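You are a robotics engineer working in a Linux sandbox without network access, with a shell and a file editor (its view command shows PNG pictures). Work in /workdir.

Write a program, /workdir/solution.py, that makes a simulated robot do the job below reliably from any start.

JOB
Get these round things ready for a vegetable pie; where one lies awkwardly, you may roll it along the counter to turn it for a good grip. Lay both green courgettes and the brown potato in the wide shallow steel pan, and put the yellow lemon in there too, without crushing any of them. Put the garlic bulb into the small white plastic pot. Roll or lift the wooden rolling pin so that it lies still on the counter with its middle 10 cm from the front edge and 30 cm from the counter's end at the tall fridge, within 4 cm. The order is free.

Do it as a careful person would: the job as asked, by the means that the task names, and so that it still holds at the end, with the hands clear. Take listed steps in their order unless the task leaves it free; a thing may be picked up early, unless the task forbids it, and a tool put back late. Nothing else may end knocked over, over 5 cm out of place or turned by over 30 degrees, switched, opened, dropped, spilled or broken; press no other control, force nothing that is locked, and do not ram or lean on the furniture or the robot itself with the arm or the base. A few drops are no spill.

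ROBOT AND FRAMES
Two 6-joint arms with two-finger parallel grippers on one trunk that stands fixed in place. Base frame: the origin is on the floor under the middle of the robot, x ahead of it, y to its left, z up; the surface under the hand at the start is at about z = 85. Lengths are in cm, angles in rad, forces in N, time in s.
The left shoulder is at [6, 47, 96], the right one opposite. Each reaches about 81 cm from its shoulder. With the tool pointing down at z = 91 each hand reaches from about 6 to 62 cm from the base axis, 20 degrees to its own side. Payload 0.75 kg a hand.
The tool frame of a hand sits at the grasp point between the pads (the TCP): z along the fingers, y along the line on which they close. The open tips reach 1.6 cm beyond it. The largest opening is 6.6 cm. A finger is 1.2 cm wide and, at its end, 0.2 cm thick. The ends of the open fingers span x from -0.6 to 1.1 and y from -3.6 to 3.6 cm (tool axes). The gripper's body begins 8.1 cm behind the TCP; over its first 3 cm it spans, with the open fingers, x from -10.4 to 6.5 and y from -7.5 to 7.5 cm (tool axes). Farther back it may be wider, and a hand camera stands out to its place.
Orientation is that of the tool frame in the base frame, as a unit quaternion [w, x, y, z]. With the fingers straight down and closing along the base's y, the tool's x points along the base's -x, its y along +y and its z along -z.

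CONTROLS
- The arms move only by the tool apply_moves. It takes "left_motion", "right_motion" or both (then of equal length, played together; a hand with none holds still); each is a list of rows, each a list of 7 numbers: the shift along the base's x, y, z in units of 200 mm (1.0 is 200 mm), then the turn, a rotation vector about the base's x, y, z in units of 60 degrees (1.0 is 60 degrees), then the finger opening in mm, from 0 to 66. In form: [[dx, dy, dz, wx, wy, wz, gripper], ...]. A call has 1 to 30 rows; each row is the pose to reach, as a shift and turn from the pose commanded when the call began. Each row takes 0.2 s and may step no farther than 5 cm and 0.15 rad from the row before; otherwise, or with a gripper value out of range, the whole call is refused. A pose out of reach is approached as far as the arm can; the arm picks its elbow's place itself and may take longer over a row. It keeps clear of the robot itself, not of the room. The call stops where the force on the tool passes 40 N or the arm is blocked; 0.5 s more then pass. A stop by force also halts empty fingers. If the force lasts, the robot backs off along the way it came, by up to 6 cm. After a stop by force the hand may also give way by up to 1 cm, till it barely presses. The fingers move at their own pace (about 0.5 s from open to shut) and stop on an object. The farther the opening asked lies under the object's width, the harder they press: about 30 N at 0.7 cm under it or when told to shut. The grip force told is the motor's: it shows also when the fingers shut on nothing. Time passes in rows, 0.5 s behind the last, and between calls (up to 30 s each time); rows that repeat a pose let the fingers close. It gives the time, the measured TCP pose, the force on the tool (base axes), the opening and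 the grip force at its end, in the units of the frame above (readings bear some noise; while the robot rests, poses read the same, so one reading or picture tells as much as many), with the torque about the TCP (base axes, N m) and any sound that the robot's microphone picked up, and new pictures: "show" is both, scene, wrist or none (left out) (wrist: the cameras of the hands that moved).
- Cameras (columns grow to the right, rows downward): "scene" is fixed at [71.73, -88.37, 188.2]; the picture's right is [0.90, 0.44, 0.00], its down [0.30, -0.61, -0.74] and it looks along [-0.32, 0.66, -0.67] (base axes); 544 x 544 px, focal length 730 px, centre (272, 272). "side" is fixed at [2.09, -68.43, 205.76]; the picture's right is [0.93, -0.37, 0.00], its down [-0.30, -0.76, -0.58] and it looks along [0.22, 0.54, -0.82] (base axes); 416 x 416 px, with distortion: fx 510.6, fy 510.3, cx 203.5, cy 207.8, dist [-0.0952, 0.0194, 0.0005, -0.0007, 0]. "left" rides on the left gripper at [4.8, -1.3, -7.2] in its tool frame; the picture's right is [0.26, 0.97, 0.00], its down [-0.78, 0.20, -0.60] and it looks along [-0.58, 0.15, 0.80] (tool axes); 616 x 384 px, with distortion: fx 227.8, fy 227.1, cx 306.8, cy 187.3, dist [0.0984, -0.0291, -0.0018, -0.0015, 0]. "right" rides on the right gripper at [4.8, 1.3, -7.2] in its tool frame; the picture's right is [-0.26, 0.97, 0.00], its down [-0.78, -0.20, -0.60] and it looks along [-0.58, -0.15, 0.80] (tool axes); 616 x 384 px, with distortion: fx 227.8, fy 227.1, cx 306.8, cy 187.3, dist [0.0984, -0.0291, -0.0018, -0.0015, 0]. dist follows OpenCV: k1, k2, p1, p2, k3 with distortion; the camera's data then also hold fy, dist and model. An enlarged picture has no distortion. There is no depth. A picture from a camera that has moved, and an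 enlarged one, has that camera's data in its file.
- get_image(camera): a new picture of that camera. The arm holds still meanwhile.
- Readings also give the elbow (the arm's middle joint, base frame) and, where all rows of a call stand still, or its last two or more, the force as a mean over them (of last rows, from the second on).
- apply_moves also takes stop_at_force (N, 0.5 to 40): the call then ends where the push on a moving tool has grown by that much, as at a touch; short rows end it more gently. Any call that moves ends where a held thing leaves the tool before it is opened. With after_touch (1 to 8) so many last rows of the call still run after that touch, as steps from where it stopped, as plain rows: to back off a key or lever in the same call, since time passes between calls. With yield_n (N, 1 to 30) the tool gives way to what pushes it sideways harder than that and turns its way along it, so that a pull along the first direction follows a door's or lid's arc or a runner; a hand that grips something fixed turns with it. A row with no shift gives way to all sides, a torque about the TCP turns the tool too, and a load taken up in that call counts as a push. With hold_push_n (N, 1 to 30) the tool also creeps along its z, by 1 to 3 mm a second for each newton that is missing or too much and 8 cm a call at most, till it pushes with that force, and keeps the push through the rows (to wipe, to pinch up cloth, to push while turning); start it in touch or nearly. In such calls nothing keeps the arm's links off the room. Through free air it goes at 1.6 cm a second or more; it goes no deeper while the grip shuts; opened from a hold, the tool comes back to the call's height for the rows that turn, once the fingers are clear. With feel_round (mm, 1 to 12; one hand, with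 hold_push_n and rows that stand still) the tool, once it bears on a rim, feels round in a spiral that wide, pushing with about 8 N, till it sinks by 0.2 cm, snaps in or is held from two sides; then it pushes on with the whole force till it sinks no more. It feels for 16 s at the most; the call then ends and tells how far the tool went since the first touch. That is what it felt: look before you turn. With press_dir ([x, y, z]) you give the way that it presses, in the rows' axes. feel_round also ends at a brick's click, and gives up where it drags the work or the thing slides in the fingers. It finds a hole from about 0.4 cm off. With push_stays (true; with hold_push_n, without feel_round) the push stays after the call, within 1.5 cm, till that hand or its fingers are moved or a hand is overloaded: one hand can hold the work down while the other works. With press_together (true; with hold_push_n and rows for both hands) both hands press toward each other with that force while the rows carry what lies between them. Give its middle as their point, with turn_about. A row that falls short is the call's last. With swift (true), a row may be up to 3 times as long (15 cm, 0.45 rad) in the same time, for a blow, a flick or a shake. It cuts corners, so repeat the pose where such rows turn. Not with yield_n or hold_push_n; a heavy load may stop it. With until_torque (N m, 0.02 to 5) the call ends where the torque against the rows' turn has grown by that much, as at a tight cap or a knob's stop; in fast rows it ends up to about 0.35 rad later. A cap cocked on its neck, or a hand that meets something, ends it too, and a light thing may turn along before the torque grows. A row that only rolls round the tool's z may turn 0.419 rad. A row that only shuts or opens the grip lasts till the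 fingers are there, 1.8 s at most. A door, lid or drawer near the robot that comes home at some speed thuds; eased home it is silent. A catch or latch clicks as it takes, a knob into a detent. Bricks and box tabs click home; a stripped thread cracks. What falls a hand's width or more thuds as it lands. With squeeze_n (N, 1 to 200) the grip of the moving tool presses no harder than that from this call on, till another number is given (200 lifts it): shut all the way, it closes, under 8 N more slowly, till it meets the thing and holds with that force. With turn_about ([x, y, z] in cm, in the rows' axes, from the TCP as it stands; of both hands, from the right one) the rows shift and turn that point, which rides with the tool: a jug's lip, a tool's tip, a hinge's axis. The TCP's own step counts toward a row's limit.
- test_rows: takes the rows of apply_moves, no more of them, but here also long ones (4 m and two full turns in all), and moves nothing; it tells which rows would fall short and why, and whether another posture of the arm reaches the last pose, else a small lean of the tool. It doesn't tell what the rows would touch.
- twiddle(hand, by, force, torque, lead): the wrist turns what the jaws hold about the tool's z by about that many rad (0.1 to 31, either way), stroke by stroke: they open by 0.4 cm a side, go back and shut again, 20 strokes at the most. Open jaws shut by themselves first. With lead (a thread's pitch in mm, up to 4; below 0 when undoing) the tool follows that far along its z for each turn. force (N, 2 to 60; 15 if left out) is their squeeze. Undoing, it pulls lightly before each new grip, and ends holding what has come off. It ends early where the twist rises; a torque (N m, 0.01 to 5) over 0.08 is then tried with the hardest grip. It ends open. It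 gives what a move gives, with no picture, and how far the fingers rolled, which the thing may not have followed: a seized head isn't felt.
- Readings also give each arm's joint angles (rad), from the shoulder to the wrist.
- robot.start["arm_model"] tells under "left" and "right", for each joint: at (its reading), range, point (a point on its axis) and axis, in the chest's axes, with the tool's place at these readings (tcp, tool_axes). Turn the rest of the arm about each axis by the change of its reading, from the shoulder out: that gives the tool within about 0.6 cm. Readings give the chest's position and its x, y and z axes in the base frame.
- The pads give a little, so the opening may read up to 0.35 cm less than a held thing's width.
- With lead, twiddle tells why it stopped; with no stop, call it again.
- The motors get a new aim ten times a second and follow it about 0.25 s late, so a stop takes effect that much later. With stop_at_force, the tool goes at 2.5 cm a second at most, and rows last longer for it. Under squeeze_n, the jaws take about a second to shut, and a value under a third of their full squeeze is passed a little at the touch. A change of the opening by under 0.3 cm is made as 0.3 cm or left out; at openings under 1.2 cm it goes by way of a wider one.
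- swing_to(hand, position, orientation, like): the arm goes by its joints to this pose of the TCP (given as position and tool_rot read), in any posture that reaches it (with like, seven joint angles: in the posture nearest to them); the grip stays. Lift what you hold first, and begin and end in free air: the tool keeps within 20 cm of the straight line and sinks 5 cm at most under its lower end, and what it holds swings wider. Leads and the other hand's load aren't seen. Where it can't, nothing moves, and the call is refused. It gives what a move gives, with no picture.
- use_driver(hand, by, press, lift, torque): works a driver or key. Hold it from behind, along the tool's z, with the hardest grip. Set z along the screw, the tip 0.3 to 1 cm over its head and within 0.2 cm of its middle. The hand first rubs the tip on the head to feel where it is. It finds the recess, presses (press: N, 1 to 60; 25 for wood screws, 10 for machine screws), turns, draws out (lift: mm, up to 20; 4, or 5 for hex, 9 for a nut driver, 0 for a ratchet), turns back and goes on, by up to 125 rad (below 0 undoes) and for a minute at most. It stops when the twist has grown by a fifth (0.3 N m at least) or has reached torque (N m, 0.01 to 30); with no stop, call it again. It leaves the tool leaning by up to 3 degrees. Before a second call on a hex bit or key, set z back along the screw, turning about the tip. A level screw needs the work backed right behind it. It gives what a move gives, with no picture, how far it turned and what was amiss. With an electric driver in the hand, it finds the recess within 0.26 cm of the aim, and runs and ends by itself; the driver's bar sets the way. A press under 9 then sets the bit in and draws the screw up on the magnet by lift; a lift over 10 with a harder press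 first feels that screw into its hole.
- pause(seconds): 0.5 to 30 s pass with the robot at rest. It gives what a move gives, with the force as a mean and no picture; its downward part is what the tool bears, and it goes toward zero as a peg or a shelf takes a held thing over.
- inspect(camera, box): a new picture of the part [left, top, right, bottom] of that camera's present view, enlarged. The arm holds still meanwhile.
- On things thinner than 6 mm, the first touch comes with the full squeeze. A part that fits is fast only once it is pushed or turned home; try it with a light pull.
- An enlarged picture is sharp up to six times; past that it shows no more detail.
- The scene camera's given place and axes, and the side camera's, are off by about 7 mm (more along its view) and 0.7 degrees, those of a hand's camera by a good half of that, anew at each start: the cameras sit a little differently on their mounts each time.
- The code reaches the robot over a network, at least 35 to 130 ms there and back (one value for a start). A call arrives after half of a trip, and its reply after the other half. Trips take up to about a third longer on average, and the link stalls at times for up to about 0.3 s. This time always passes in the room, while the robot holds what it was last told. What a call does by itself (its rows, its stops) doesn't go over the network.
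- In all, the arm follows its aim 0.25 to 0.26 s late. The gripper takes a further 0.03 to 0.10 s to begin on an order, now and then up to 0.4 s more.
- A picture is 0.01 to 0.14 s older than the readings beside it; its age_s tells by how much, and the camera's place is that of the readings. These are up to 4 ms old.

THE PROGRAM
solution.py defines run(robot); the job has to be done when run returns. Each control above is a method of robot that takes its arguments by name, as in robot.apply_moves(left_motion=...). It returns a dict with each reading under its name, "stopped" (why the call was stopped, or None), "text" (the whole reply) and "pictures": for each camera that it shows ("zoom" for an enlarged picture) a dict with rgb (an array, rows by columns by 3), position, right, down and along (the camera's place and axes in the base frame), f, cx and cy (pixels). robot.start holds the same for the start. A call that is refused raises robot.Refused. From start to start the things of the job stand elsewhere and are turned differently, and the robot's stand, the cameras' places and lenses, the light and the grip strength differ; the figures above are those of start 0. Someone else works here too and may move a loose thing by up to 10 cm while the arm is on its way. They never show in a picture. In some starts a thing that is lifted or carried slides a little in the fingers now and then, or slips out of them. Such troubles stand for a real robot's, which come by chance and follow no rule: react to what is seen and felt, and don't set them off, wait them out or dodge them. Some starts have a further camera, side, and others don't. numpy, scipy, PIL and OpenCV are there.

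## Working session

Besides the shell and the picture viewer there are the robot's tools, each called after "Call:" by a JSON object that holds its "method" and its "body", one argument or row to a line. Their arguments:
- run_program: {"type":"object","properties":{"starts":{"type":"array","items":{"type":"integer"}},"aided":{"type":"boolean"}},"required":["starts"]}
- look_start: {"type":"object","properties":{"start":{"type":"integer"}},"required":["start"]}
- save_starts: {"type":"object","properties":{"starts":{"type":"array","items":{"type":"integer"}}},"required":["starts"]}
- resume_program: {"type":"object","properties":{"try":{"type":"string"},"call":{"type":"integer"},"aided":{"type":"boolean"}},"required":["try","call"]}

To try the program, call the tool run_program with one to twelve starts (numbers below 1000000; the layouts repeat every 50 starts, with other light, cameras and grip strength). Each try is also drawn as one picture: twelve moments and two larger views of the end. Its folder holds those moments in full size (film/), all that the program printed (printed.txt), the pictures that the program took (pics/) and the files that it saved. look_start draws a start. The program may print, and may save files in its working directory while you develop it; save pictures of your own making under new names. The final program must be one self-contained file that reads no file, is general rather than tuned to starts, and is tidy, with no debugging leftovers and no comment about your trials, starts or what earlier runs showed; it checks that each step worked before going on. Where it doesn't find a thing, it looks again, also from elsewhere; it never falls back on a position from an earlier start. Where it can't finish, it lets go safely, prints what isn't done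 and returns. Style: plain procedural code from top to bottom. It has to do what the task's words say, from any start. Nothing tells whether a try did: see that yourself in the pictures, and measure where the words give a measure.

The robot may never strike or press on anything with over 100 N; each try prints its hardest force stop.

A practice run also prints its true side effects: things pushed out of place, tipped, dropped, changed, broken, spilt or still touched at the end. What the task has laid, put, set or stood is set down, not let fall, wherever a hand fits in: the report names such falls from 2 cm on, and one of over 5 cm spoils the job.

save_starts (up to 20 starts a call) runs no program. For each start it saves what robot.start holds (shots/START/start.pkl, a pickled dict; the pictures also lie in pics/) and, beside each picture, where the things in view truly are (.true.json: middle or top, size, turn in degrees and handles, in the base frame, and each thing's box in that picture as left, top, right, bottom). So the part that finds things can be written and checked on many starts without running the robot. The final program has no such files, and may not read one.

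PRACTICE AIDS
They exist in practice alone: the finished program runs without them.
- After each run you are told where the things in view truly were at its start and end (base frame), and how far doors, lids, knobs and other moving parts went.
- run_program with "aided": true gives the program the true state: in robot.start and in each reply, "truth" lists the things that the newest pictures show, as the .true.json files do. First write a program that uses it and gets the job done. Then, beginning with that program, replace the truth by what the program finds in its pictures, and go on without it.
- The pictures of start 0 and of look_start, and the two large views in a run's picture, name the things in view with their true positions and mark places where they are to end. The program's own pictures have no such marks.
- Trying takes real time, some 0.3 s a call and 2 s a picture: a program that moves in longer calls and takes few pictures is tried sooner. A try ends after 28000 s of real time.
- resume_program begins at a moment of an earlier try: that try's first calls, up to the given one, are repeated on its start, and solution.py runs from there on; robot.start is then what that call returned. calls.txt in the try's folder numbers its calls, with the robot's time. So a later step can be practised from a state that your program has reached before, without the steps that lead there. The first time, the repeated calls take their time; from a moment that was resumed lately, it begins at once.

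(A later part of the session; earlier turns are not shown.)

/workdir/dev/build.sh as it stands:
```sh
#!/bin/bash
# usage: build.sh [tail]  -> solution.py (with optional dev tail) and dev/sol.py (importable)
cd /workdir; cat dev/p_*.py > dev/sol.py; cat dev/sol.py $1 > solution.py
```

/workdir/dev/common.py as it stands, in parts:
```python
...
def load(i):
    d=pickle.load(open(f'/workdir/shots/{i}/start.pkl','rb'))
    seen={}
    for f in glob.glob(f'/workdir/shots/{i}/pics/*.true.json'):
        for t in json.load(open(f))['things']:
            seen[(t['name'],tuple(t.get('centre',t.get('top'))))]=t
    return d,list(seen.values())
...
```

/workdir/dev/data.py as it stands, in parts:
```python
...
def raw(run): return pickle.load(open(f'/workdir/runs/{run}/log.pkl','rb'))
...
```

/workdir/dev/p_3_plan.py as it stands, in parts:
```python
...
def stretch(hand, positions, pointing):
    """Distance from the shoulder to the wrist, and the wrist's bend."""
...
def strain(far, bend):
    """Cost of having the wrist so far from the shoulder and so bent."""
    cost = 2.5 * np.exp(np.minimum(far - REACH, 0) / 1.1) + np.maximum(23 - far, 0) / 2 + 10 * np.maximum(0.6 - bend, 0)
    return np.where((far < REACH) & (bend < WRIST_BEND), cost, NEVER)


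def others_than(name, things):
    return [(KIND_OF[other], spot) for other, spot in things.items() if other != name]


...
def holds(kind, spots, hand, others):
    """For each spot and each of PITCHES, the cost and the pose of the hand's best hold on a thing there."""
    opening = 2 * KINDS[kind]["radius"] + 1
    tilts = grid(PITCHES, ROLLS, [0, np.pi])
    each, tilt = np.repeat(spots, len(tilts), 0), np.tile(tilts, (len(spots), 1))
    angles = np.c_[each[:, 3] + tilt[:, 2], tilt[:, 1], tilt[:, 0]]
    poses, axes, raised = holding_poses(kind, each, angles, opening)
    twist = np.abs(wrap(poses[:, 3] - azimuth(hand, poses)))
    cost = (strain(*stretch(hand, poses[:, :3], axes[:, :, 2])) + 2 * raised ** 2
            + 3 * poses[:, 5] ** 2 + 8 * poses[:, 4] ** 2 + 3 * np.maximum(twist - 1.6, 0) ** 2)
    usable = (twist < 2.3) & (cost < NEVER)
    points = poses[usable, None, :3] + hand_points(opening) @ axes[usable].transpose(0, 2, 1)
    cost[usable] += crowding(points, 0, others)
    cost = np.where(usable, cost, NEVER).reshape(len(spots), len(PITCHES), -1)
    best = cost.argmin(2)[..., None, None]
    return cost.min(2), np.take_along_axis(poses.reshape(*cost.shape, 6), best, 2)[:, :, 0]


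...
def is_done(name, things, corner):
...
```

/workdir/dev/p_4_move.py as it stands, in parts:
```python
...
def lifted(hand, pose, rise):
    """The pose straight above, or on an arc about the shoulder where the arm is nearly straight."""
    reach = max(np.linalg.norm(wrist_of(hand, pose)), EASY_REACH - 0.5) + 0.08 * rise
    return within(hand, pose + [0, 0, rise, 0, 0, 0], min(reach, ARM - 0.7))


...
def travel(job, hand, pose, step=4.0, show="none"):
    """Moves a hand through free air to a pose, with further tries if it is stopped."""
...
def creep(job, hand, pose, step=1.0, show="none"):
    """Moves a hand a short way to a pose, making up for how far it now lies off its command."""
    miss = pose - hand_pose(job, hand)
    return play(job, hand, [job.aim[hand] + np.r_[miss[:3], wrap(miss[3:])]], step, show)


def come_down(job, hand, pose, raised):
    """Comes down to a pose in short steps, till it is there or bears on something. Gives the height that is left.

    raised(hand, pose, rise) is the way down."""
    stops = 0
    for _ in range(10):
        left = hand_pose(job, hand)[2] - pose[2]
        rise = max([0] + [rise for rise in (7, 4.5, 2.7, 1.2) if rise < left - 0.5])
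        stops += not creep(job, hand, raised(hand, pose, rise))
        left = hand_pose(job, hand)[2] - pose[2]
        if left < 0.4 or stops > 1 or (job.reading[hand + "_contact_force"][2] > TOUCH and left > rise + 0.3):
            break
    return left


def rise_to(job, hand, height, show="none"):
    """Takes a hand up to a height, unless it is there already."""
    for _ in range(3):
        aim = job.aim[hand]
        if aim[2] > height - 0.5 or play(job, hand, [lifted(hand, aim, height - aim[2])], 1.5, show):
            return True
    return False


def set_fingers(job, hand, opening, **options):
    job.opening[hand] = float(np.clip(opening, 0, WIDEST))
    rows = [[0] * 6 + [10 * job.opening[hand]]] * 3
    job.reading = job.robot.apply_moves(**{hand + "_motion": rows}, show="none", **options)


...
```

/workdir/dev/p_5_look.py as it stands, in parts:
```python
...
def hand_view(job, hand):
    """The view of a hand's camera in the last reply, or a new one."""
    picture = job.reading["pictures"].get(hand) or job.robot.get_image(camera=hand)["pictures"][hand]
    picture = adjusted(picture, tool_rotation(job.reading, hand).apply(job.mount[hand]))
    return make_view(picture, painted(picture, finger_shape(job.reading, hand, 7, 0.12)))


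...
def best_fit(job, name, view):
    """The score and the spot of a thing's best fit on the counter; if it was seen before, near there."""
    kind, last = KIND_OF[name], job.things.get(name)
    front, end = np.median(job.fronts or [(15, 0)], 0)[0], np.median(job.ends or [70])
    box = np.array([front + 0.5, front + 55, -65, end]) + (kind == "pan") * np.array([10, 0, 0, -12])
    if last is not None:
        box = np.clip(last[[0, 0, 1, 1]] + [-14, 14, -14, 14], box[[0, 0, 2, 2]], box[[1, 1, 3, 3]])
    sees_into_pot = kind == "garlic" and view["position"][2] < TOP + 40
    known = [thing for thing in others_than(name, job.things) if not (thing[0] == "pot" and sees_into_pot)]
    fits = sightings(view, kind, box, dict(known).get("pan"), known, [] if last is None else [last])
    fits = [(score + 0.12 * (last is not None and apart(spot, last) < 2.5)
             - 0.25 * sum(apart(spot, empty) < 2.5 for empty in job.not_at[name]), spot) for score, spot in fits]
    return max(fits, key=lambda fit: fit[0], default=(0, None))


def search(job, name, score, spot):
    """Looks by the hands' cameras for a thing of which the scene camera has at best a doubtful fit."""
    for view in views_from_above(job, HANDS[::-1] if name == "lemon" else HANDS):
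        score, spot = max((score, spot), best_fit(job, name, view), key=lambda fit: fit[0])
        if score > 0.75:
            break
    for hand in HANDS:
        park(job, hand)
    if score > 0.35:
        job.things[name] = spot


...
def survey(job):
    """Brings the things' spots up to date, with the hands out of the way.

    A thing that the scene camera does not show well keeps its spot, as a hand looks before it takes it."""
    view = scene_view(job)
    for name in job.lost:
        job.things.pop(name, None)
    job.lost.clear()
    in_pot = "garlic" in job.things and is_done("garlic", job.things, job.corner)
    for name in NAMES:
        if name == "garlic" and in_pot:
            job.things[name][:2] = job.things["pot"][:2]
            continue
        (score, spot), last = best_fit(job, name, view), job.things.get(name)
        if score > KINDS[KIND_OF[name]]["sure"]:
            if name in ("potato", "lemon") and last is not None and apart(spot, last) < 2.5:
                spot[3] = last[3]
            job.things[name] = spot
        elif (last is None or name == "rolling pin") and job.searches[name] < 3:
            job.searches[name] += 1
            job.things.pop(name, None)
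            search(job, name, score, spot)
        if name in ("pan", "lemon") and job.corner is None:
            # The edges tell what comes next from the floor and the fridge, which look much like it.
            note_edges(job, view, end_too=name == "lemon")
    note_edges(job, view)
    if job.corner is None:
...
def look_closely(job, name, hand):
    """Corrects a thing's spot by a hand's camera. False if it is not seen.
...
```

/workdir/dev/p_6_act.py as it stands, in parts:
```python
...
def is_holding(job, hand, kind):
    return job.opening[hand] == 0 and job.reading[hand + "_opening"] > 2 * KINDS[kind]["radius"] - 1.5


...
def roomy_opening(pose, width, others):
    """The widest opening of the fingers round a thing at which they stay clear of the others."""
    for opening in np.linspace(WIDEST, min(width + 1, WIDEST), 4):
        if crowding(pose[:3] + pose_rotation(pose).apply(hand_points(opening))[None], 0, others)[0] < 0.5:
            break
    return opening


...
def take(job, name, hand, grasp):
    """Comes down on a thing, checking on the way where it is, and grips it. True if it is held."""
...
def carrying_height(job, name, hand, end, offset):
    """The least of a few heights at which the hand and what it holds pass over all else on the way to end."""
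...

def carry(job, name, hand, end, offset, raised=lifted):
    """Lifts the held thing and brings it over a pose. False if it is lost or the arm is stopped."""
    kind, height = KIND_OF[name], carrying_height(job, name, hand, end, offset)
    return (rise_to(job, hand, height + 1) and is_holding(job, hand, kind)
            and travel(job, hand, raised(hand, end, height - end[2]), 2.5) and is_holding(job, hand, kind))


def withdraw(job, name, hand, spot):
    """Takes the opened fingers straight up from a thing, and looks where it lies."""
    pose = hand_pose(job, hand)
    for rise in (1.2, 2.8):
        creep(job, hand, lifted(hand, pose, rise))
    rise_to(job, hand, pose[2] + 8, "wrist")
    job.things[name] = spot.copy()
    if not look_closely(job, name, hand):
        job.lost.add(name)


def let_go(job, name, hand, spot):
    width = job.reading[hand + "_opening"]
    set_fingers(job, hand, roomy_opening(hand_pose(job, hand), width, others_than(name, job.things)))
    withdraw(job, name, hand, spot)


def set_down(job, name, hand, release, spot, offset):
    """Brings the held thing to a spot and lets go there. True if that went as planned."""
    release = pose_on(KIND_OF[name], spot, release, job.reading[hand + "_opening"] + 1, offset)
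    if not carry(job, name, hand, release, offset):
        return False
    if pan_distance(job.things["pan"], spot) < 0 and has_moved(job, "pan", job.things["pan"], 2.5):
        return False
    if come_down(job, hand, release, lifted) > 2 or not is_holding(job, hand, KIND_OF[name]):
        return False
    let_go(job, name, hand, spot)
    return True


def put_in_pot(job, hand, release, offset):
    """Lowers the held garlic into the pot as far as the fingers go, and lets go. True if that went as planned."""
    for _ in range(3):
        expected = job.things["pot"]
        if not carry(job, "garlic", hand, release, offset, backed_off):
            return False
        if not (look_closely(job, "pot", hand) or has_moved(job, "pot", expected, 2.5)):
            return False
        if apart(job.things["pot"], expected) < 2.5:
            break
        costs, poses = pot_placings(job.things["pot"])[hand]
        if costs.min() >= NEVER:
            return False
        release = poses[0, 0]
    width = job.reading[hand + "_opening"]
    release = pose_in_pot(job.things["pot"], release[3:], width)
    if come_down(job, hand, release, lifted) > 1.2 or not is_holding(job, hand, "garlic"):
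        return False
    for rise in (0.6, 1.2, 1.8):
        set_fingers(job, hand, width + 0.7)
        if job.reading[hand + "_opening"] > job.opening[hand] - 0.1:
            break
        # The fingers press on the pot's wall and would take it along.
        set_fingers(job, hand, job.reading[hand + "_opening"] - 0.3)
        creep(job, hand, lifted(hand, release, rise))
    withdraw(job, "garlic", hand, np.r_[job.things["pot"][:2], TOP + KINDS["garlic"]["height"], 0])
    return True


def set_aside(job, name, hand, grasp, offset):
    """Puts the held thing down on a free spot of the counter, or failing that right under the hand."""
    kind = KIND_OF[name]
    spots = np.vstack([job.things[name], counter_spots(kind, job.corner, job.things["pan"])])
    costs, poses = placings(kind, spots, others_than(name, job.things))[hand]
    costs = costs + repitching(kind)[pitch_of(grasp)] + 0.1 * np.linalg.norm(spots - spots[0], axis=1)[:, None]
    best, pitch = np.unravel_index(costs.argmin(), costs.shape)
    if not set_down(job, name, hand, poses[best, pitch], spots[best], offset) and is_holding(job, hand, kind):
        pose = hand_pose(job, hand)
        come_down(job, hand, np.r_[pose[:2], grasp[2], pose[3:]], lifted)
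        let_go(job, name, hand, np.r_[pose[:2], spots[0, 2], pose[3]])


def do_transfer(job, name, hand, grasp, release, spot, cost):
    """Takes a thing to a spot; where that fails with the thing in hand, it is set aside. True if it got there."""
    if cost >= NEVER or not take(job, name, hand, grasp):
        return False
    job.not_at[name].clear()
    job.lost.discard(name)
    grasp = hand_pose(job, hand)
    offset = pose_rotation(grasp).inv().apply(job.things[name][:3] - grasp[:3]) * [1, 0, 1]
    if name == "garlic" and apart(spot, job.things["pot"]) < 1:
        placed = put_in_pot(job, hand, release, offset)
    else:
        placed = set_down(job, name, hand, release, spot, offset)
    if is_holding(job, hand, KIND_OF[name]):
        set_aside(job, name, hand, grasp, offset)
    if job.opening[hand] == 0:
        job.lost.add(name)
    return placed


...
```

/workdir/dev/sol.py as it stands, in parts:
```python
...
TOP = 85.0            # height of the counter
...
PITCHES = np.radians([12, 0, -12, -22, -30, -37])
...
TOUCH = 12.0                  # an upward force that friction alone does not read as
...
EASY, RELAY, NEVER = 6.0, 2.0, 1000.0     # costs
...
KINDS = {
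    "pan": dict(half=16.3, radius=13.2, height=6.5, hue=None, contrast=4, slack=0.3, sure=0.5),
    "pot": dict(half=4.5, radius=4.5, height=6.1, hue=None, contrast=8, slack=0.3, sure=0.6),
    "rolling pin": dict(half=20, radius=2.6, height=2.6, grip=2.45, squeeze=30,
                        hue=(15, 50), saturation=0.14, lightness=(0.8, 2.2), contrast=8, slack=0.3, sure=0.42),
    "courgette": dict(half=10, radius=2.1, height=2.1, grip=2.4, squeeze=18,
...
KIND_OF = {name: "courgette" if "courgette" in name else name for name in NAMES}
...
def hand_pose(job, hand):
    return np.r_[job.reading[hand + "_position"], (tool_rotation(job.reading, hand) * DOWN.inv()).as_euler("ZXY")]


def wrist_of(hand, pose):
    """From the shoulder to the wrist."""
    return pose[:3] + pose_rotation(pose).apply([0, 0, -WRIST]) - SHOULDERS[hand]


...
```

View /workdir/dev/a.jpg

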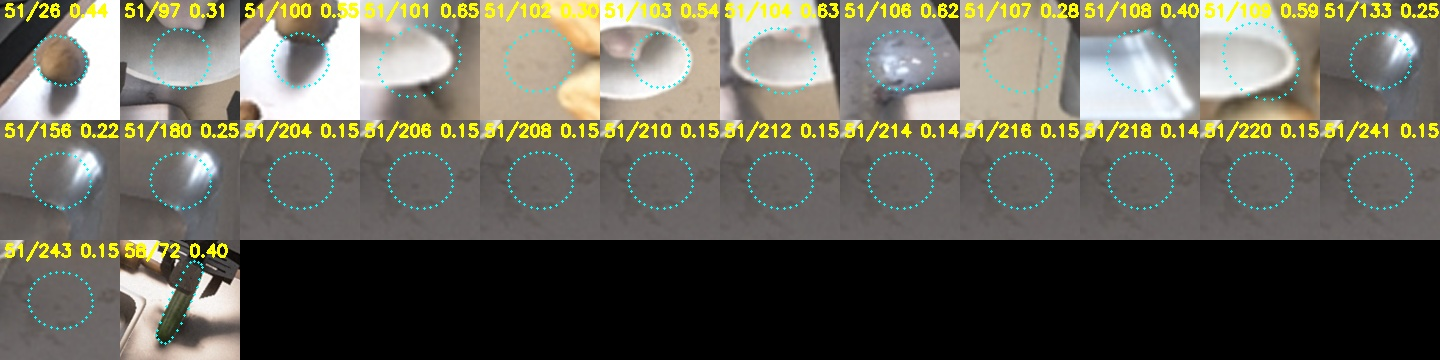

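```bash
cd /workdir/dev; export OMP_NUM_THREADS=1; cat t_log.py | head -20; python t_log.py 012_start52 136-143 | cut -c1-220 | head -12;  python t_log.py 012_start52 152-170 | cut -c1-220 | head -24
```

```text
import sys; sys.path.insert(0,'/workdir/dev')
from common import *
import sol as S
from types import SimpleNamespace as NS
np.set_printoptions(precision=1,suppress=True,linewidth=200)
L=pickle.load(open(f'runs/{sys.argv[1]}/log.pkl','rb'))
for a in sys.argv[2:]:
  lo,hi=map(int,a.split('-'))
  for i in range(lo,min(hi+1,len(L))):
    r=L[i]
    if r['call']!='apply_moves': print(i,r['call'],r['tag']); continue
    h='left' if 'left_motion' in r['args'] else 'right'; p=S.hand_pose(NS(reading=r),h); rows=np.array(r['args'][h+'_motion'])
    far=S.stretch(h,p[:3],S.pose_rotation(p).apply([0,0,1]))[0]
    e=(p-r['want'][1]) if r['want'] is not None else None
    print(i,r['tag'][:6],h[0],len(rows),'d',rows[-1,:3]*20,'at',p[:3],np.degrees(p[3:]).round(),f'far {far:.1f}','err',*( (e[:3],np.degrees(S.wrap(e[3:]))) if e is not None else ''),'F',np.round(r[h+'_contact_force']),'op',r[h+'_opening'],r[h+'_finger_force'],'STOP' if r['stopped'] else 'SHORT' if 'out of reach' in r['text'] else '',r.get('sound','') or '')Traceback (most recent call last):
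  File "/workdir/dev/t_log.py", line 6, in <module>
    L=pickle.load(open(f'runs/{sys.argv[1]}/log.pkl','rb'))
                  ~~~~^^^^^^^^^^^^^^^^^^^^^^^^^^^^^^^^^^^^
FileNotFoundError: [Errno 2] No such file or directory: 'runs/012_start52/log.pkl'
Traceback (most recent call last):
  File "/workdir/dev/t_log.py", line 6, in <module>
    L=pickle.load(open(f'runs/{sys.argv[1]}/log.pkl','rb'))
                  ~~~~^^^^^^^^^^^^^^^^^^^^^^^^^^^^^^^^^^^^
FileNotFoundError: [Errno 2] No such file or directory: 'runs/012_start52/log.pkl'
```

```bash
cd /workdir; export OMP_NUM_THREADS=1; python dev/t_log.py 012_start52 136-143 152-172 | cut -c1-200 | head -34; python - <<'E'
import pickle
L=pickle.load(open('runs/012_start52/log.pkl','rb'))
print(L[141]['text'][:330]); print(L[157]['stopped']); print(L[158]['stopped'])
E
```

```text
136  l 2 d [-0.  -0.1 -1. ] at [48.2 -6.3 88.5] [-69.   0. -38.] far 57.0 err [ 0.1 -0.1  0.5] [ 0.2  0.3 -0.8] F [ 12. -11.   8.] op 3.85 16.7  
137  l 2 d [-0.1  0.1 -0.5] at [48.2 -6.3 88.5] [-70.   0. -38.] far 57.0 err [ 0.1 -0.2  0.5] [-0.1  0.3 -0.9] F [-10.  12.   4.] op 3.82 16.9  
138  l 2 d [-0.1  0.2 -0.5] at [48.1 -6.2 88.5] [-70.  -0. -38.] far 57.1 err [ 0.  -0.1  0.5] [ 0.  -0.1 -0.5] F [-12.  13.   4.] op 3.85 16.9  
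139  l 2 d [-0.   0.1 -0.5] at [48.2 -6.2 88.5] [-69.  -0. -37.] far 57.1 err [ 0.  -0.1  0.5] [ 0.1 -0.2 -0.3] F [ 2.  0. 11.] op 3.82 16.5  
140  l 2 d [-0.   0.1 -0.5] at [48.2 -6.2 88.5] [-69.  -0. -37.] far 57.1 err [ 0.1 -0.1  0.5] [ 0.1 -0.2 -0.4] F [-2.  4. 14.] op 3.82 16.9  
141  l 3 d [0. 0. 0.] at [48.1 -6.3 88.4] [-70.  -0. -38.] far 57.1 err F [ 11. -12.   1.] op 5.44 0.1 SHORT 
142  l 2 d [-0.1  0.1  1.2] at [48.1 -6.1 87.6] [-68.  -1. -39.] far 56.3 err [ 0.1  0.2 -2. ] [ 1.6 -0.6 -1.7] F [ 21. -21.   6.] op 5.36 0.1  
143  l 6 d [-0.2 -0.1  3.6] at [47.5 -5.7 89.3] [-71.   0. -36.] far 57.0 err [-0.4  0.4 -2. ] [-1.   0.5  2. ] F [-4.  5. -4.] op 5.44 0.0  
152  l 2 d [-0.1 -0.8 -1.7] at [ 27.5 -12.1  90.3] [-86.   0. -22.] far 57.2 err [0.  0.1 0.1] [ 0.   0.3 -0. ] F [-9. 25. -1.] op 6.59 0.1  
153  l 2 d [ 0.  -0.7 -1.6] at [ 27.4 -12.8  88.7] [-86.   0. -22.] far 57.3 err [-0.1  0.  -0.1] [ 0.1  0.4 -0.2] F [-9. 24. -0.] op 6.59 0.1  
154  l 2 d [ 0.1 -0.5 -1.1] at [ 27.5 -13.4  87.5] [-86.  -0. -22.] far 57.7 err [-0.  -0.1 -0.1] [ 0.1 -0.3 -0.3] F [-10.  26.  -1.] op 6.59 0.1  
155  l 3 d [0. 0. 0.] at [ 27.6 -13.6  87.4] [-86.  -0. -22.] far 57.9 err F [ 3. -5.  6.] op 4.82 28.8  
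156  l 8 d [-0.6  1.5  8.8] at [ 26.8 -11.8  89.5] [-86.  -2. -16.] far 58.6 err F [ 12. -28. -18.] op 4.82 28.9  
157  l 22 d [ 4.8 12.9  1.6] at [ 26.8 -11.6  89.5] [-86.  -3. -16.] far 58.6 err [ -3.2 -36.4  -6.5] [ 4.  -2.5  6.1] F [ 4. -9.  2.] op 4.82 28.7 STOP 
158  l 22 d [1.8 5.1 1.7] at [25.9 -9.6 91.8] [-86.  -4. -10.] far 59.1 err [ -4.1 -34.3  -4.2] [ 4.1 -4.4 11.9] F [ 3. -6.  1.] op 4.82 28.7 STOP 
159  l 22 d [-1.1  2.7  5.9] at [24.9 -7.1 95.5] [-86.  -5.  -8.] far 58.4 err [ -5.1 -31.9  -0.5] [ 4.3 -5.2 13.9] F [ 12. -32.   1.] op 4.82 28.4  
160  l 22 d [ 7.1 10.3 -2.1] at [31.7  3.3 94. ] [-88.  -4. -13.] far 50.8 err [  1.7 -21.5  -2. ] [ 2.5 -4.3  9.5] F [ 13. -20.  -4.] op 4.82 28.6  
161  l 22 d [-0.4 18.4  1. ] at [31.5 21.6 96.4] [-90.  -2. -21.] far 37.2 err [ 1.5 -3.2  0.4] [ 0.  -1.8  1.5] F [ 13. -10.  -3.] op 4.82 29.1  
162  l 5 d [-1.5  2.9 -0.6] at [30.  24.6 96.1] [-90.  -2. -22.] far 34.2 err [ 0.  -0.2  0.1] [-0.3 -1.5 -0.3] F [12. -9. -3.] op 4.82 28.7  
163  l 2 d [-0.   0.2 -1.7] at [30.1 24.8 94.8] [-90.   0. -22.] far 32.9 err [0.1 0.1 0.3] [ 0.2  0.4 -0.4] F [11. -5. -2.] op 4.82 28.7  
164  l 4 d [-0.1 -0.1 -2.8] at [30.  24.8 92.7] [-90.   1. -23.] far 31.6 err [-0.   0.   0.8] [ 0.2  1.3 -0.5] F [2. 0. 4.] op 4.82 29.0  
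165  l 2 d [ 0.  -0.  -0.8] at [29.8 24.7 91.8] [-90.  -0. -22.] far 31.5 err [-0.2 -0.  -0.1] [-0.3 -0.  -0.1] F [-1. -0.  0.] op 4.82 28.8  
166  l 2 d [ 0.2  0.  -1.7] at [29.9 24.7 90.3] [-91.  -0. -22.] far 31.0 err [-0.1 -0.   0.2] [-0.5 -0.1 -0.1] F [ 1. -2.  3.] op 4.82 28.3  
167  l 2 d [ 0.1  0.  -1.7] at [30.1 24.8 88.6] [-89.   0. -22.] far 30.3 err [ 0.1  0.1 -0. ] [0.6 0.1 0.3] F [2. 1. 3.] op 4.82 29.4  
168  l 2 d [-0.1 -0.1 -1.2] at [30.  24.7 87.5] [-90.   0. -22.] far 29.8 err [ 0.  -0.1  0. ] [-0.2  0.4 -0.3] F [1. 0. 6.] op 4.82 29.2  
169  l 3 d [0. 0. 0.] at [30.  24.7 87.5] [-90.   0. -22.] far 29.8 err F [-1. -1.  2.] op 6.59 0.1  
170  l 2 d [0.  0.  1.2] at [29.5 24.9 87.6] [-90.  -1. -22.] far 29.9 err [-0.5  0.3 -1. ] [-0.  -1.5  0.6] F [ -1.  -1. -11.] op 6.59 0.1  
171  l 4 d [ 0.5 -0.3  2.6] at [30.2 24.6 90.3] [-90.   0. -22.] far 31.0 err [ 0.2 -0.   0.1] [0.5 0.1 0.2] F [ 2. -1. -9.] op 6.59 0.0  
172  l 6 d [0.  0.  5.4] at [30.4 24.4 95.7] [-90.   0. -22.] far 33.8 err F [  0.  -0. -10.] op 6.59 0.0  
time: 329.6
left_position: [48.08, -6.33, 88.42]
left_tool_rot: [0.263, 0.54, 0.778, -0.187]
left_contact_force: [10.7, -12.3, 1.4]
left_mean force: [5.65, -6.49, 2.16]
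left_torque: [0.35, 0.22, -0.13]
left_opening: 5.44
left_finger_force: 0.1
left_joint angles: [0.834, 0.892, 0.0, 0.878, 0.335, 0.782, -0.546]
left_elbow: [24.18
stopped in row 2 (left hand): the force on the tool passed its limit at 40 N (the readings are from after the stop); the commanded pose is now the measured one
stopped in row 9 (left hand): the force on the tool passed its limit at 40 N (the readings are from after the stop); the commanded pose is now the measured one
```

```bash
cd /workdir/dev; export OMP_NUM_THREADS=1; cat > /tmp/a.py <<'E'
import sys; sys.path.insert(0,'/workdir/dev')
from data import *
A={}
for run in [f'012_start{i}' for i in(51,52,56,58,59)]:
    L=raw(run)
    for i,r in enumerate(L):
        for n in r.get('notes',[]):
            if n['f']=='take' and n['result']:
                name,h=n['args'][:2]; z0=r[h+'_position'][2]; m=np.array(L[i+1]['args'][h+'_motion'])[-1]*20; p=S.hand_pose(NS(reading=r),h)
                j=next(j for j in range(i+2,len(L)) if L[j]['call']!='apply_moves' or L[j]['want'] is None or len(L[j]['args'][h+'_motion'])<6 and False or j+1<len(L) and (L[j+1]['want'] is None or not np.allclose(L[j+1]['want'][1],L[j]['want'][1])))
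                e=L[j][h+'_position'][2]-L[j]['want'][1][2] if L[j]['want'] else 0
                A.setdefault(name[-5:],[]).append((np.linalg.norm(S.wrist_of(h,p)),m[2],z0+m[2]-L[i+1][h+'_position'][2],np.linalg.norm(L[i+1][h+'_contact_force']),-e))
for k,v in A.items(): print(k,'far, rise, sag, F, sag above\n',np.round(sorted(v),1).T)
E
python /tmp/a.py | head -40
```

```text
lemon far, rise, sag, F, sag above
 [[25.  26.3 29.1 29.8 34.4]
 [13.8 14.  14.2 13.9 13.7]
 [ 1.   1.1  1.3  1.3  1.5]
 [10.4 10.8 11.4 11.7 11.2]
 [ 0.3  0.1 -0.1 -0.1  0.4]]
gette far, rise, sag, F, sag above
 [[36.2 37.2 40.8 43.7 43.8 44.4 45.5 46.  46.7 54.4 55.  56.9]
 [13.9 13.8 13.2 13.3 13.  12.9 13.7 11.8 13.8 13.1 11.7 12.2]
 [ 1.7  1.8  2.1  2.4  2.6  2.4  2.5  2.2  2.8  3.8  2.9  4. ]
 [11.9 11.8 11.  11.2 12.6 12.4 12.4 10.7 11.3 11.3 10.4 12. ]
 [ 0.3  0.6  0.7  0.3  0.4  0.7  0.7  0.7  0.3  0.5  2.3  0.9]]
arlic far, rise, sag, F, sag above
 [[38.5 38.8 40.9 42.3 44.4]
 [11.9 13.5 13.7 11.7 11.7]
 [ 1.5  1.5  2.   1.8  1.9]
 [ 9.8  9.8  8.6  9.2  9.1]
 [ 0.4  0.8  0.7  0.7  0.6]]
otato far, rise, sag, F, sag above
 [[25.5 29.6 31.9 35.8 55.9 56.  59.5]
 [13.8 14.   9.7 10.  13.5 13.5 12.4]
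 [ 1.4  1.4  1.4  1.5  2.9  3.   2.6]
 [11.7 11.1 11.2 10.8 10.8  8.8 24.5]
 [ 0.4  0.3  0.9  0.6  0.   0.2  0.3]]
g pin far, rise, sag, F, sag above
 [[54.2 56.8 57.4 57.4 57.9]
 [ 9.4 11.4  6.1  6.2  8.8]
 [ 3.4  3.9  4.2  3.9  6.8]
 [13.8 14.8 13.9 13.6 35.6]
 [ 1.6  1.2  1.7  1.6 -0.1]]
```

```bash
cd /workdir/dev; export OMP_NUM_THREADS=1; python - <<'E'
s=open('p_6_act.py').read()
a=s.index('def carry('); b=s.index('def set_down(')
s=s[:a]+'''def carry(job, name, hand, end, offset, raised=lifted):
    """Lifts the held thing and brings it over a pose. False if it is lost or the arm is stopped."""
    kind, height = KIND_OF[name], carrying_height(job, name, hand, end, offset)
    if not (rise_to(job, hand, height + 1) and is_holding(job, hand, kind)):
        return False
    sag = height - 1.5 - hand_pose(job, hand)[2]
    if sag > 0.5 and not rise_to(job, hand, job.aim[hand][2] + sag):
        return False
    return travel(job, hand, raised(hand, end, height - end[2]), 2.5) and is_holding(job, hand, kind)


def withdraw(job, hand):
    """Takes the opened fingers straight up from a thing."""
    pose = hand_pose(job, hand)
    for rise in (1.2, 2.8):
        creep(job, hand, lifted(hand, pose, rise))
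    rise_to(job, hand, pose[2] + 8, "wrist")


def let_go(job, name, hand, spot):
    """Lets go of a thing at a spot, and looks where it has come to lie."""
    width = job.reading[hand + "_opening"]
    set_fingers(job, hand, roomy_opening(hand_pose(job, hand), width, others_than(name, job.things)))
    withdraw(job, hand)
    job.things[name] = spot.copy()
    if not look_closely(job, name, hand):
        job.lost.add(name)


'''+s[b:]
a=s.index('    if come_down(job, hand, release, lifted) > 1.2'); b=s.index('def set_aside(')
s=s[:a]+'''    if come_down(job, hand, release, lifted) > 1.2:
        return False
    for rise in (0.6, 1.2, 1.8, 2.4):
        set_fingers(job, hand, width + 0.7)
        if job.reading[hand + "_opening"] > job.opening[hand] - 0.1:
            break
        # The fingers press on the pot's wall and would take the pot along.
        set_fingers(job, hand, 0)
        creep(job, hand, lifted(hand, release, rise))
    else:
        return False
    withdraw(job, hand)
    job.things["garlic"] = np.r_[job.things["pot"][:2], TOP + KINDS["garlic"]["height"], 0]
    score, beside_pot = best_fit(job, "garlic", hand_view(job, hand))
    if score > 0.8:
        job.things["garlic"] = beside_pot
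    return is_done("garlic", job.things, job.corner)


'''+s[b:]
s=s.replace('''    if cost >= NEVER or not take(job, name, hand, grasp):
        return False
''','''    if cost >= NEVER:
        job.not_at[name].append(job.things[name])
        job.lost.add(name)
        return False
    if not take(job, name, hand, grasp):
        return False
''')
open('p_6_act.py','w').write(s)

s=open('p_5_look.py').read()
s=s.replace('''    sees_into_pot = kind == "garlic" and view["position"][2] < TOP + 40
    known = [thing for thing in others_than(name, job.things) if not (thing[0] == "pot" and sees_into_pot)]
''','''    known = others_than(name, job.things)
''')
s=s.replace("    if score > 0.35:\n",'''    if score > KINDS[KIND_OF[name]]["sure"] - 0.12:\n''')
s=s.replace('''(last is None or name == "rolling pin")''','''(last is None or name in ("rolling pin", "pot"))''')
s=s.replace('''        if name == "garlic" and in_pot:
            job.things[name][:2] = job.things["pot"][:2]
''','''        if name == "garlic" and in_pot and "pot" in job.things:
            job.things[name][:2] = job.things["pot"][:2]
''')
s=s.replace('''    A thing that the scene camera does not show well keeps its spot, as a hand looks before it takes it."""''','''    What a hand's camera checks anyway, on taking it and setting it down, keeps its spot if it does not show well."""''')
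open('p_5_look.py','w').write(s)

s=open('p_4_move.py').read()
a=s.index("    stops = 0\n"); b=s.index("def rise_to(")
s=s[:a]+'''    stops = pushes = 0
    for _ in range(10):
        left = hand_pose(job, hand)[2] - pose[2]
        rise = max([0] + [rise for rise in (7, 4.5, 2.7, 1.2) if rise < left - 0.5])
        stops += not creep(job, hand, raised(hand, pose, rise))
        pushes += rise == 0
        left = hand_pose(job, hand)[2] - pose[2]
        bears = job.reading[hand + "_contact_force"][2] > TOUCH and left > rise + 0.3
        if left < 0.4 * max(pushes, 1) or stops > 1 or bears:
            break
    return left


'''+s[b:]
open('p_4_move.py','w').write(s)

s=open('p_3_plan.py').read()
s=s.replace('''    cost = (strain(*stretch(hand, poses[:, :3], axes[:, :, 2])) + 2 * raised ** 2
''','''    far, bend = stretch(hand, poses[:, :3], axes[:, :, 2])
    cost = (strain(far + (kind == "rolling pin"), bend) + 2 * raised ** 2
''')
s=s.replace('''    """For each spot and each of PITCHES, the cost and the pose of the hand's best hold on a thing there."""''','''    """For each spot and each of PITCHES, the cost and the pose of the hand's best hold on a thing there.

    The rolling pin, being heavy, counts as a centimetre farther out."""''')
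open('p_3_plan.py','w').write(s)
E
./build.sh dev/tail_log.py; python -c "import sol"
```

```text
(no output)
```

Call:
{"method": "run_program", "body": {
  "starts": [104,110,112,114,115,119,111,118],
  "aided": true
}}

```text
start 104: the program ran to its end; ended at 395 s after 216 calls; force stops 0; side effects: none; picture: runs/013_start104/film.png
truly, at the start (base frame, cm): courgette middle [57.6, -10.7, 87.1], turned 171.0 degrees; wide steel pan middle [61.4, 10.5, 88.2], turned 3.0 degrees; courgette middle [63.4, 32.4, 87.1], turned 162.0 degrees; unpeeled potato middle [39.7, 49.5, 87.4], turned 83.0 degrees; garlic middle [47.8, 43.4, 87.1], turned -115.0 degrees; deli pot middle [67.8, 48.0, 88.1], turned -81.0 degrees; lemon middle [41.1, -14.5, 87.6], turned 101.0 degrees; rolling pin middle [38.0, 14.6, 87.6], turned -90.0 degrees; cooled counter top top [71.0, -40.0, 85.0], turned -90.0 degrees; mince portion middle [66.0, -48.0, 88.9], turned -174.0 degrees
truly, at the end (base frame, cm): courgette middle [64.9, 14.8, 87.5], turned -28.0 degrees; wide steel pan middle [61.4, 10.5, 88.2], turned 3.0 degrees; courgette middle [60.9, 8.4, 87.5], turned 167.0 degrees; unpeeled potato middle [51.5, 15.6, 87.8], turned 11.0 degrees; garlic middle [68.5, 48.7, 87.4], turned -71.0 degrees; deli pot middle [67.5, 48.6, 88.1], turned -77.0 degrees; lemon middle [53.0, 3.2, 87.9], turned 84.0 degrees; rolling pin middle [40.7, 25.4, 87.5], turned -91.0 degrees; cooled counter top top [71.0, -40.0, 85.0], turned -90.0 degrees
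truly, parts that move: top cold drawer slides from 0 (shut) to 460 (open) mm: 0 at the start, 0 to 0 on the way, 0 at the end
gar:l pot:l sec:l lem:r lem:l rol:l fir:r fir:l All is in place.

start 110: the program ran to its end; ended at 378 s after 190 calls; force stops 0; side effects: none; picture: runs/013_start110/film.png
truly, at the start (base frame, cm): courgette middle [63.0, -24.1, 87.1], turned -99.0 degrees; wide steel pan middle [64.3, 5.9, 88.2], turned -91.0 degrees; courgette middle [45.4, 22.5, 87.1], turned 86.0 degrees; unpeeled potato middle [33.4, 42.6, 87.4], turned -26.0 degrees; garlic middle [44.4, 43.5, 87.1], turned 171.0 degrees; deli pot middle [56.3, 39.1, 88.1], turned 167.0 degrees; lemon middle [44.7, -36.4, 87.6], turned 145.0 degrees; rolling pin middle [35.0, 6.5, 87.6], turned -96.0 degrees; cooled counter top top [71.0, -45.0, 85.0], turned -90.0 degrees; wiping cloth middle [45.2, -85.1, 85.0], its own corners [[31.3, -74.4, 85.1], [34.2, -98.2, 85.1], [58.2, -95.5, 85.1], [55.3, -71.8, 85.1]], 100% lying open; mince portion middle [66.0, -63.0, 88.9], turned 67.0 degrees; mince portion middle [66.0, -73.0, 88.9], turned 56.0 degrees; mince portion middle [66.0, -53.0, 88.9], turned -174.0 degrees; prep board middle [71.0, -63.0, 85.9], turned -88.0 degrees; mince portion middle [76.0, -63.0, 88.9], turned -101.0 degrees; mince portion middle [76.0, -53.0, 88.9], turned 175.0 degrees
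truly, at the end (base frame, cm): courgette middle [40.4, -6.8, 86.7], turned -108.0 degrees; wide steel pan middle [64.2, 5.4, 88.2], turned -91.0 degrees; courgette middle [67.3, 10.6, 87.1], turned 132.0 degrees; unpeeled potato middle [58.7, 13.1, 87.8], turned 6.0 degrees; garlic middle [56.1, 39.7, 87.5], turned 153.0 degrees; deli pot middle [56.4, 39.8, 88.1], turned 170.0 degrees; lemon middle [59.7, -3.1, 87.9], turned 169.0 degrees; rolling pin middle [39.5, 19.8, 87.6], turned -100.0 degrees; cooled counter top top [71.0, -45.0, 85.0], turned -90.0 degrees
truly, parts that move: top cold drawer slides from 0 (shut) to 460 (open) mm: 0 at the start, 0 to 0 on the way, 0 at the end
gar:l pot:l lem:r fir:l sec:r rol:l OFF@168 sec:l FAIL@168 OFF@171 sec:l FAIL@171 OFF@174 sec:r FAIL@174 SEARCH second courgette@188 All is in place.

start 112: the program ran to its end; ended at 297 s after 169 calls; force stops 1, the hardest at 40 N; side effects: none; picture: runs/013_start112/film.png
truly, at the start (base frame, cm): courgette middle [52.1, -27.3, 87.1], turned -99.0 degrees; wide steel pan middle [53.0, 6.0, 88.2], turned -90.0 degrees; courgette middle [47.0, 36.9, 87.1], turned 95.0 degrees; unpeeled potato middle [32.4, 38.6, 87.4], turned 157.0 degrees; garlic middle [39.2, 50.6, 87.1], turned 62.0 degrees; deli pot middle [61.0, 40.5, 88.1], turned 148.0 degrees; lemon middle [39.9, -25.8, 87.6], turned -19.0 degrees; rolling pin middle [31.1, 7.6, 87.6], turned 88.0 degrees; cooled counter top top [66.0, -40.0, 85.0], turned -90.0 degrees; mince portion middle [61.0, -48.0, 88.9], turned -174.0 degrees; mince portion middle [61.0, -58.0, 88.9], turned 67.0 degrees
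truly, at the end (base frame, cm): courgette middle [56.1, 1.0, 87.5], turned -119.0 degrees; wide steel pan middle [53.0, 6.0, 88.2], turned -90.0 degrees; courgette middle [53.8, 14.7, 87.5], turned -177.0 degrees; unpeeled potato middle [49.7, 7.6, 87.8], turned 130.0 degrees; garlic middle [61.5, 40.7, 87.5], turned 55.0 degrees; deli pot middle [60.8, 40.9, 88.1], turned 144.0 degrees; lemon middle [47.0, -1.4, 88.0], turned -3.0 degrees; rolling pin middle [34.4, 25.0, 87.5], turned 92.0 degrees; cooled counter top top [66.0, -40.0, 85.0], turned -90.0 degrees
gar:l pot:l lem:r sec:l STOP 138 stopped in row 4 (right hand):; fir:r rol:l All is in place.

start 114: the program ran to its end; ended at 310 s after 168 calls; force stops 0; side effects: none; picture: runs/013_start114/film.png
truly, at the start (base frame, cm): courgette middle [52.1, -32.9, 87.1], turned -4.0 degrees; wide steel pan middle [51.8, -9.5, 88.2], turned -93.0 degrees; courgette middle [52.6, 22.0, 87.1], turned 164.0 degrees; unpeeled potato middle [28.3, 19.6, 87.4], turned 90.0 degrees; garlic middle [38.4, 25.7, 87.1], turned -7.0 degrees; deli pot middle [52.9, 33.8, 88.1], turned 101.0 degrees; lemon middle [39.2, -41.6, 87.6], turned 77.0 degrees; rolling pin middle [32.2, -13.6, 87.6], turned -86.0 degrees; cooled counter top top [66.0, -40.0, 85.0], turned -90.0 degrees
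truly, at the end (base frame, cm): courgette middle [51.0, -18.1, 87.5], turned -16.0 degrees; wide steel pan middle [51.8, -9.5, 88.2], turned -93.0 degrees; courgette middle [52.5, -1.7, 87.1], turned 149.0 degrees; unpeeled potato middle [55.2, -12.2, 87.8], turned 71.0 degrees; garlic middle [52.7, 35.1, 87.4], turned -26.0 degrees; deli pot middle [52.8, 34.1, 88.1], turned 100.0 degrees; lemon middle [46.5, -9.2, 88.0], turned -5.0 degrees; rolling pin middle [34.4, 24.8, 87.5], turned -88.0 degrees; cooled counter top top [66.0, -40.0, 85.0], turned -90.0 degrees
truly, parts that move: top cold drawer slides from 0 (shut) to 460 (open) mm: 0 at the start, 0 to 0 on the way, 0 at the end
gar:l lem:r sec:r fir:l pot:r rol:l All is in place.

start 115: the program ran to its end; ended at 1180 s after 577 calls; force stops 0; side effects: none; picture: runs/013_start115/film.png
truly, at the start (base frame, cm): courgette middle [40.3, -27.9, 87.1], turned -93.0 degrees; wide steel pan middle [58.4, 3.4, 88.2], turned 9.0 degrees; courgette middle [54.5, 25.5, 87.1], turned -179.0 degrees; unpeeled potato middle [29.0, 32.8, 87.4], turned 101.0 degrees; garlic middle [44.7, 39.9, 87.1], turned -14.0 degrees; deli pot middle [54.4, 42.3, 88.1], turned 37.0 degrees; lemon middle [30.4, -43.5, 87.6], turned -142.0 degrees; rolling pin middle [33.0, 0.6, 87.6], turned -90.0 degrees; cooled counter top top [66.0, -35.0, 85.0], turned -90.0 degrees
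truly, at the end (base frame, cm): courgette middle [56.1, 1.5, 87.5], turned -124.0 degrees; wide steel pan middle [58.6, 3.1, 88.2], turned 10.0 degrees; courgette middle [52.3, 7.3, 87.1], turned -137.0 degrees; unpeeled potato middle [25.6, 32.8, 87.4], turned 147.0 degrees; garlic middle [53.9, 41.2, 87.4], turned -54.0 degrees; deli pot middle [54.5, 41.7, 88.1], turned 30.0 degrees; lemon middle [28.6, -43.8, 87.5], turned -143.0 degrees; rolling pin middle [34.5, 30.5, 87.6], turned -100.0 degrees; cooled counter top top [66.0, -35.0, 85.0], turned -90.0 degrees
truly, parts that move: top cold drawer slides from 0 (shut) to 460 (open) mm: 0 at the start, 0 to 0 on the way, 0 at the end
gar:l ASIDE@72 pot:l FAIL@72 ASIDE@100 pot:l FAIL@100 ASIDE@130 lem:r FAIL@130 ASIDE@158 lem:r FAIL@158 sec:l ASIDE@210 lem:r FAIL@210 fir:r ASIDE@260 pot:l FAIL@260 ASIDE@289 lem:r FAIL@289 ASIDE@315 pot:l FAIL@315 ASIDE@343 lem:r FAIL@343 STOP 358 stopped in row 2 (left hand): ; ASIDE@371 pot:l FAIL@371 ASIDE@399 lem:r FAIL@399 STOP 414 stopped in row 2 (left hand): ; ASIDE@427 pot:l FAIL@427 ASIDE@456 lem:r FAIL@456 OFF@460 pot:l FAIL@460 SEARCH potato@474 ASIDE@501 lem:r FAIL@501 ASIDE@529 lem:r FAIL@529 OFF@533 pot:l FAIL@533 SEARCH potato@547 pot:l FAIL@549 rol:l Not in place: potato, lemon

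start 119: the program ran to its end; ended at 414 s after 228 calls; force stops 0; side effects: none; picture: runs/013_start119/film.png
truly, at the start (base frame, cm): courgette middle [40.3, -47.3, 87.1], turned -114.0 degrees; wide steel pan middle [55.0, -15.3, 88.2], turned -97.0 degrees; courgette middle [43.0, 9.8, 87.1], turned 0.0 degrees; unpeeled potato middle [26.3, 22.2, 87.4], turned -33.0 degrees; garlic middle [35.9, 26.5, 87.1], turned 80.0 degrees; deli pot middle [49.0, 21.3, 88.1], turned -16.0 degrees; lemon middle [28.1, -54.9, 87.6], turned -162.0 degrees; rolling pin middle [27.0, -15.7, 87.6], turned -95.0 degrees; cooled counter top top [61.0, -40.0, 85.0], turned -90.0 degrees
truly, at the end (base frame, cm): courgette middle [54.7, -15.6, 87.5], turned 177.0 degrees; wide steel pan middle [55.0, -15.3, 88.2], turned -97.0 degrees; courgette middle [56.0, -6.3, 87.1], turned 11.0 degrees; unpeeled potato middle [58.5, -23.1, 87.8], turned 9.0 degrees; garlic middle [48.5, 21.6, 87.4], turned 16.0 degrees; deli pot middle [49.0, 21.3, 88.1], turned -16.0 degrees; lemon middle [48.4, -22.2, 88.0], turned -153.0 degrees; rolling pin middle [30.5, 25.0, 87.5], turned -89.0 degrees; cooled counter top top [61.0, -40.0, 85.0], turned -90.0 degrees
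truly, parts that move: top cold drawer slides from 0 (shut) to 460 (open) mm: 0 at the start, 0 to 0 on the way, 0 at the end
SEARCH potato@29 gar:l lem:r fir:r sec:r pot:l pot:r OFF@166 rol:l FAIL@166 OFF@169 rol:l FAIL@169 SEARCH rolling pin@183 rol:l rol:l All is in place.

start 111: the program ran to its end; ended at 365 s after 196 calls; force stops 1, the hardest at 40 N; side effects: none; picture: runs/013_start111/film.png
truly, at the start (base frame, cm): courgette middle [48.8, -34.1, 87.1], turned -10.0 degrees; wide steel pan middle [52.0, -11.1, 88.2], turned 11.0 degrees; courgette middle [45.0, 11.3, 87.1], turned 12.0 degrees; unpeeled potato middle [30.1, 28.2, 87.4], turned -30.0 degrees; garlic middle [44.1, 18.9, 87.1], turned -84.0 degrees; deli pot middle [51.8, 30.6, 88.1], turned -134.0 degrees; lemon middle [38.8, -48.2, 87.6], turned -164.0 degrees; rolling pin middle [29.1, -12.4, 87.6], turned -90.0 degrees; cooled counter top top [66.0, -45.0, 85.0], turned -90.0 degrees
truly, at the end (base frame, cm): courgette middle [50.2, -10.7, 87.5], turned 89.0 degrees; wide steel pan middle [51.7, -11.0, 88.2], turned 12.0 degrees; courgette middle [57.4, -10.7, 87.5], turned -106.0 degrees; unpeeled potato middle [42.8, -6.9, 87.8], turned -68.0 degrees; garlic middle [51.4, 30.4, 87.4], turned -15.0 degrees; deli pot middle [51.7, 30.1, 88.1], turned -133.0 degrees; lemon middle [43.6, -17.7, 87.9], turned -165.0 degrees; rolling pin middle [33.4, 20.1, 87.5], turned -102.0 degrees; cooled counter top top [66.0, -45.0, 85.0], turned -90.0 degrees
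truly, parts that move: top cold drawer slides from 0 (shut) to 460 (open) mm: 0 at the start, 0 to 0 on the way, 0 at the end
SEARCH potato@29 gar:l lem:r fir:r pot:l sec:l sec:r STOP 175 stopped in row 9 (left hand): ; rol:l All is in place.

start 118: the program ran to its end; ended at 357 s after 193 calls; force stops 0; side effects: none; picture: runs/013_start118/film.png
truly, at the start (base frame, cm): courgette middle [58.6, -11.4, 87.1], turned -125.0 degrees; wide steel pan middle [61.3, 15.2, 88.2], turned 10.0 degrees; courgette middle [47.8, 37.9, 87.1], turned -7.0 degrees; unpeeled potato middle [34.1, 46.2, 87.4], turned 175.0 degrees; garlic middle [44.2, 48.9, 87.1], turned 107.0 degrees; deli pot middle [59.9, 50.5, 88.1], turned -19.0 degrees; lemon middle [29.4, -12.3, 87.6], turned 72.0 degrees; rolling pin middle [28.9, 18.0, 87.6], turned -84.0 degrees; cooled counter top top [66.0, -40.0, 85.0], turned -90.0 degrees; mince portion middle [61.0, -48.0, 88.9], turned -174.0 degrees; mince portion middle [61.0, -58.0, 88.9], turned 67.0 degrees
truly, at the end (base frame, cm): courgette middle [67.4, 16.5, 87.5], turned -61.0 degrees; wide steel pan middle [61.3, 15.2, 88.2], turned 10.0 degrees; courgette middle [59.7, 15.3, 87.5], turned -63.0 degrees; unpeeled potato middle [50.8, 17.5, 87.8], turned -160.0 degrees; garlic middle [59.9, 51.4, 87.4], turned 59.0 degrees; deli pot middle [60.0, 51.2, 88.1], turned -21.0 degrees; lemon middle [56.6, 8.9, 88.0], turned 155.0 degrees; rolling pin middle [34.4, 24.2, 87.5], turned -87.0 degrees; cooled counter top top [66.0, -40.0, 85.0], turned -90.0 degrees
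truly, parts that move: top cold drawer slides from 0 (shut) to 460 (open) mm: 0 at the start, 0 to 0 on the way, 0 at the end
gar:l pot:l sec:l lem:l fir:r fir:l rol:l All is in place.
```

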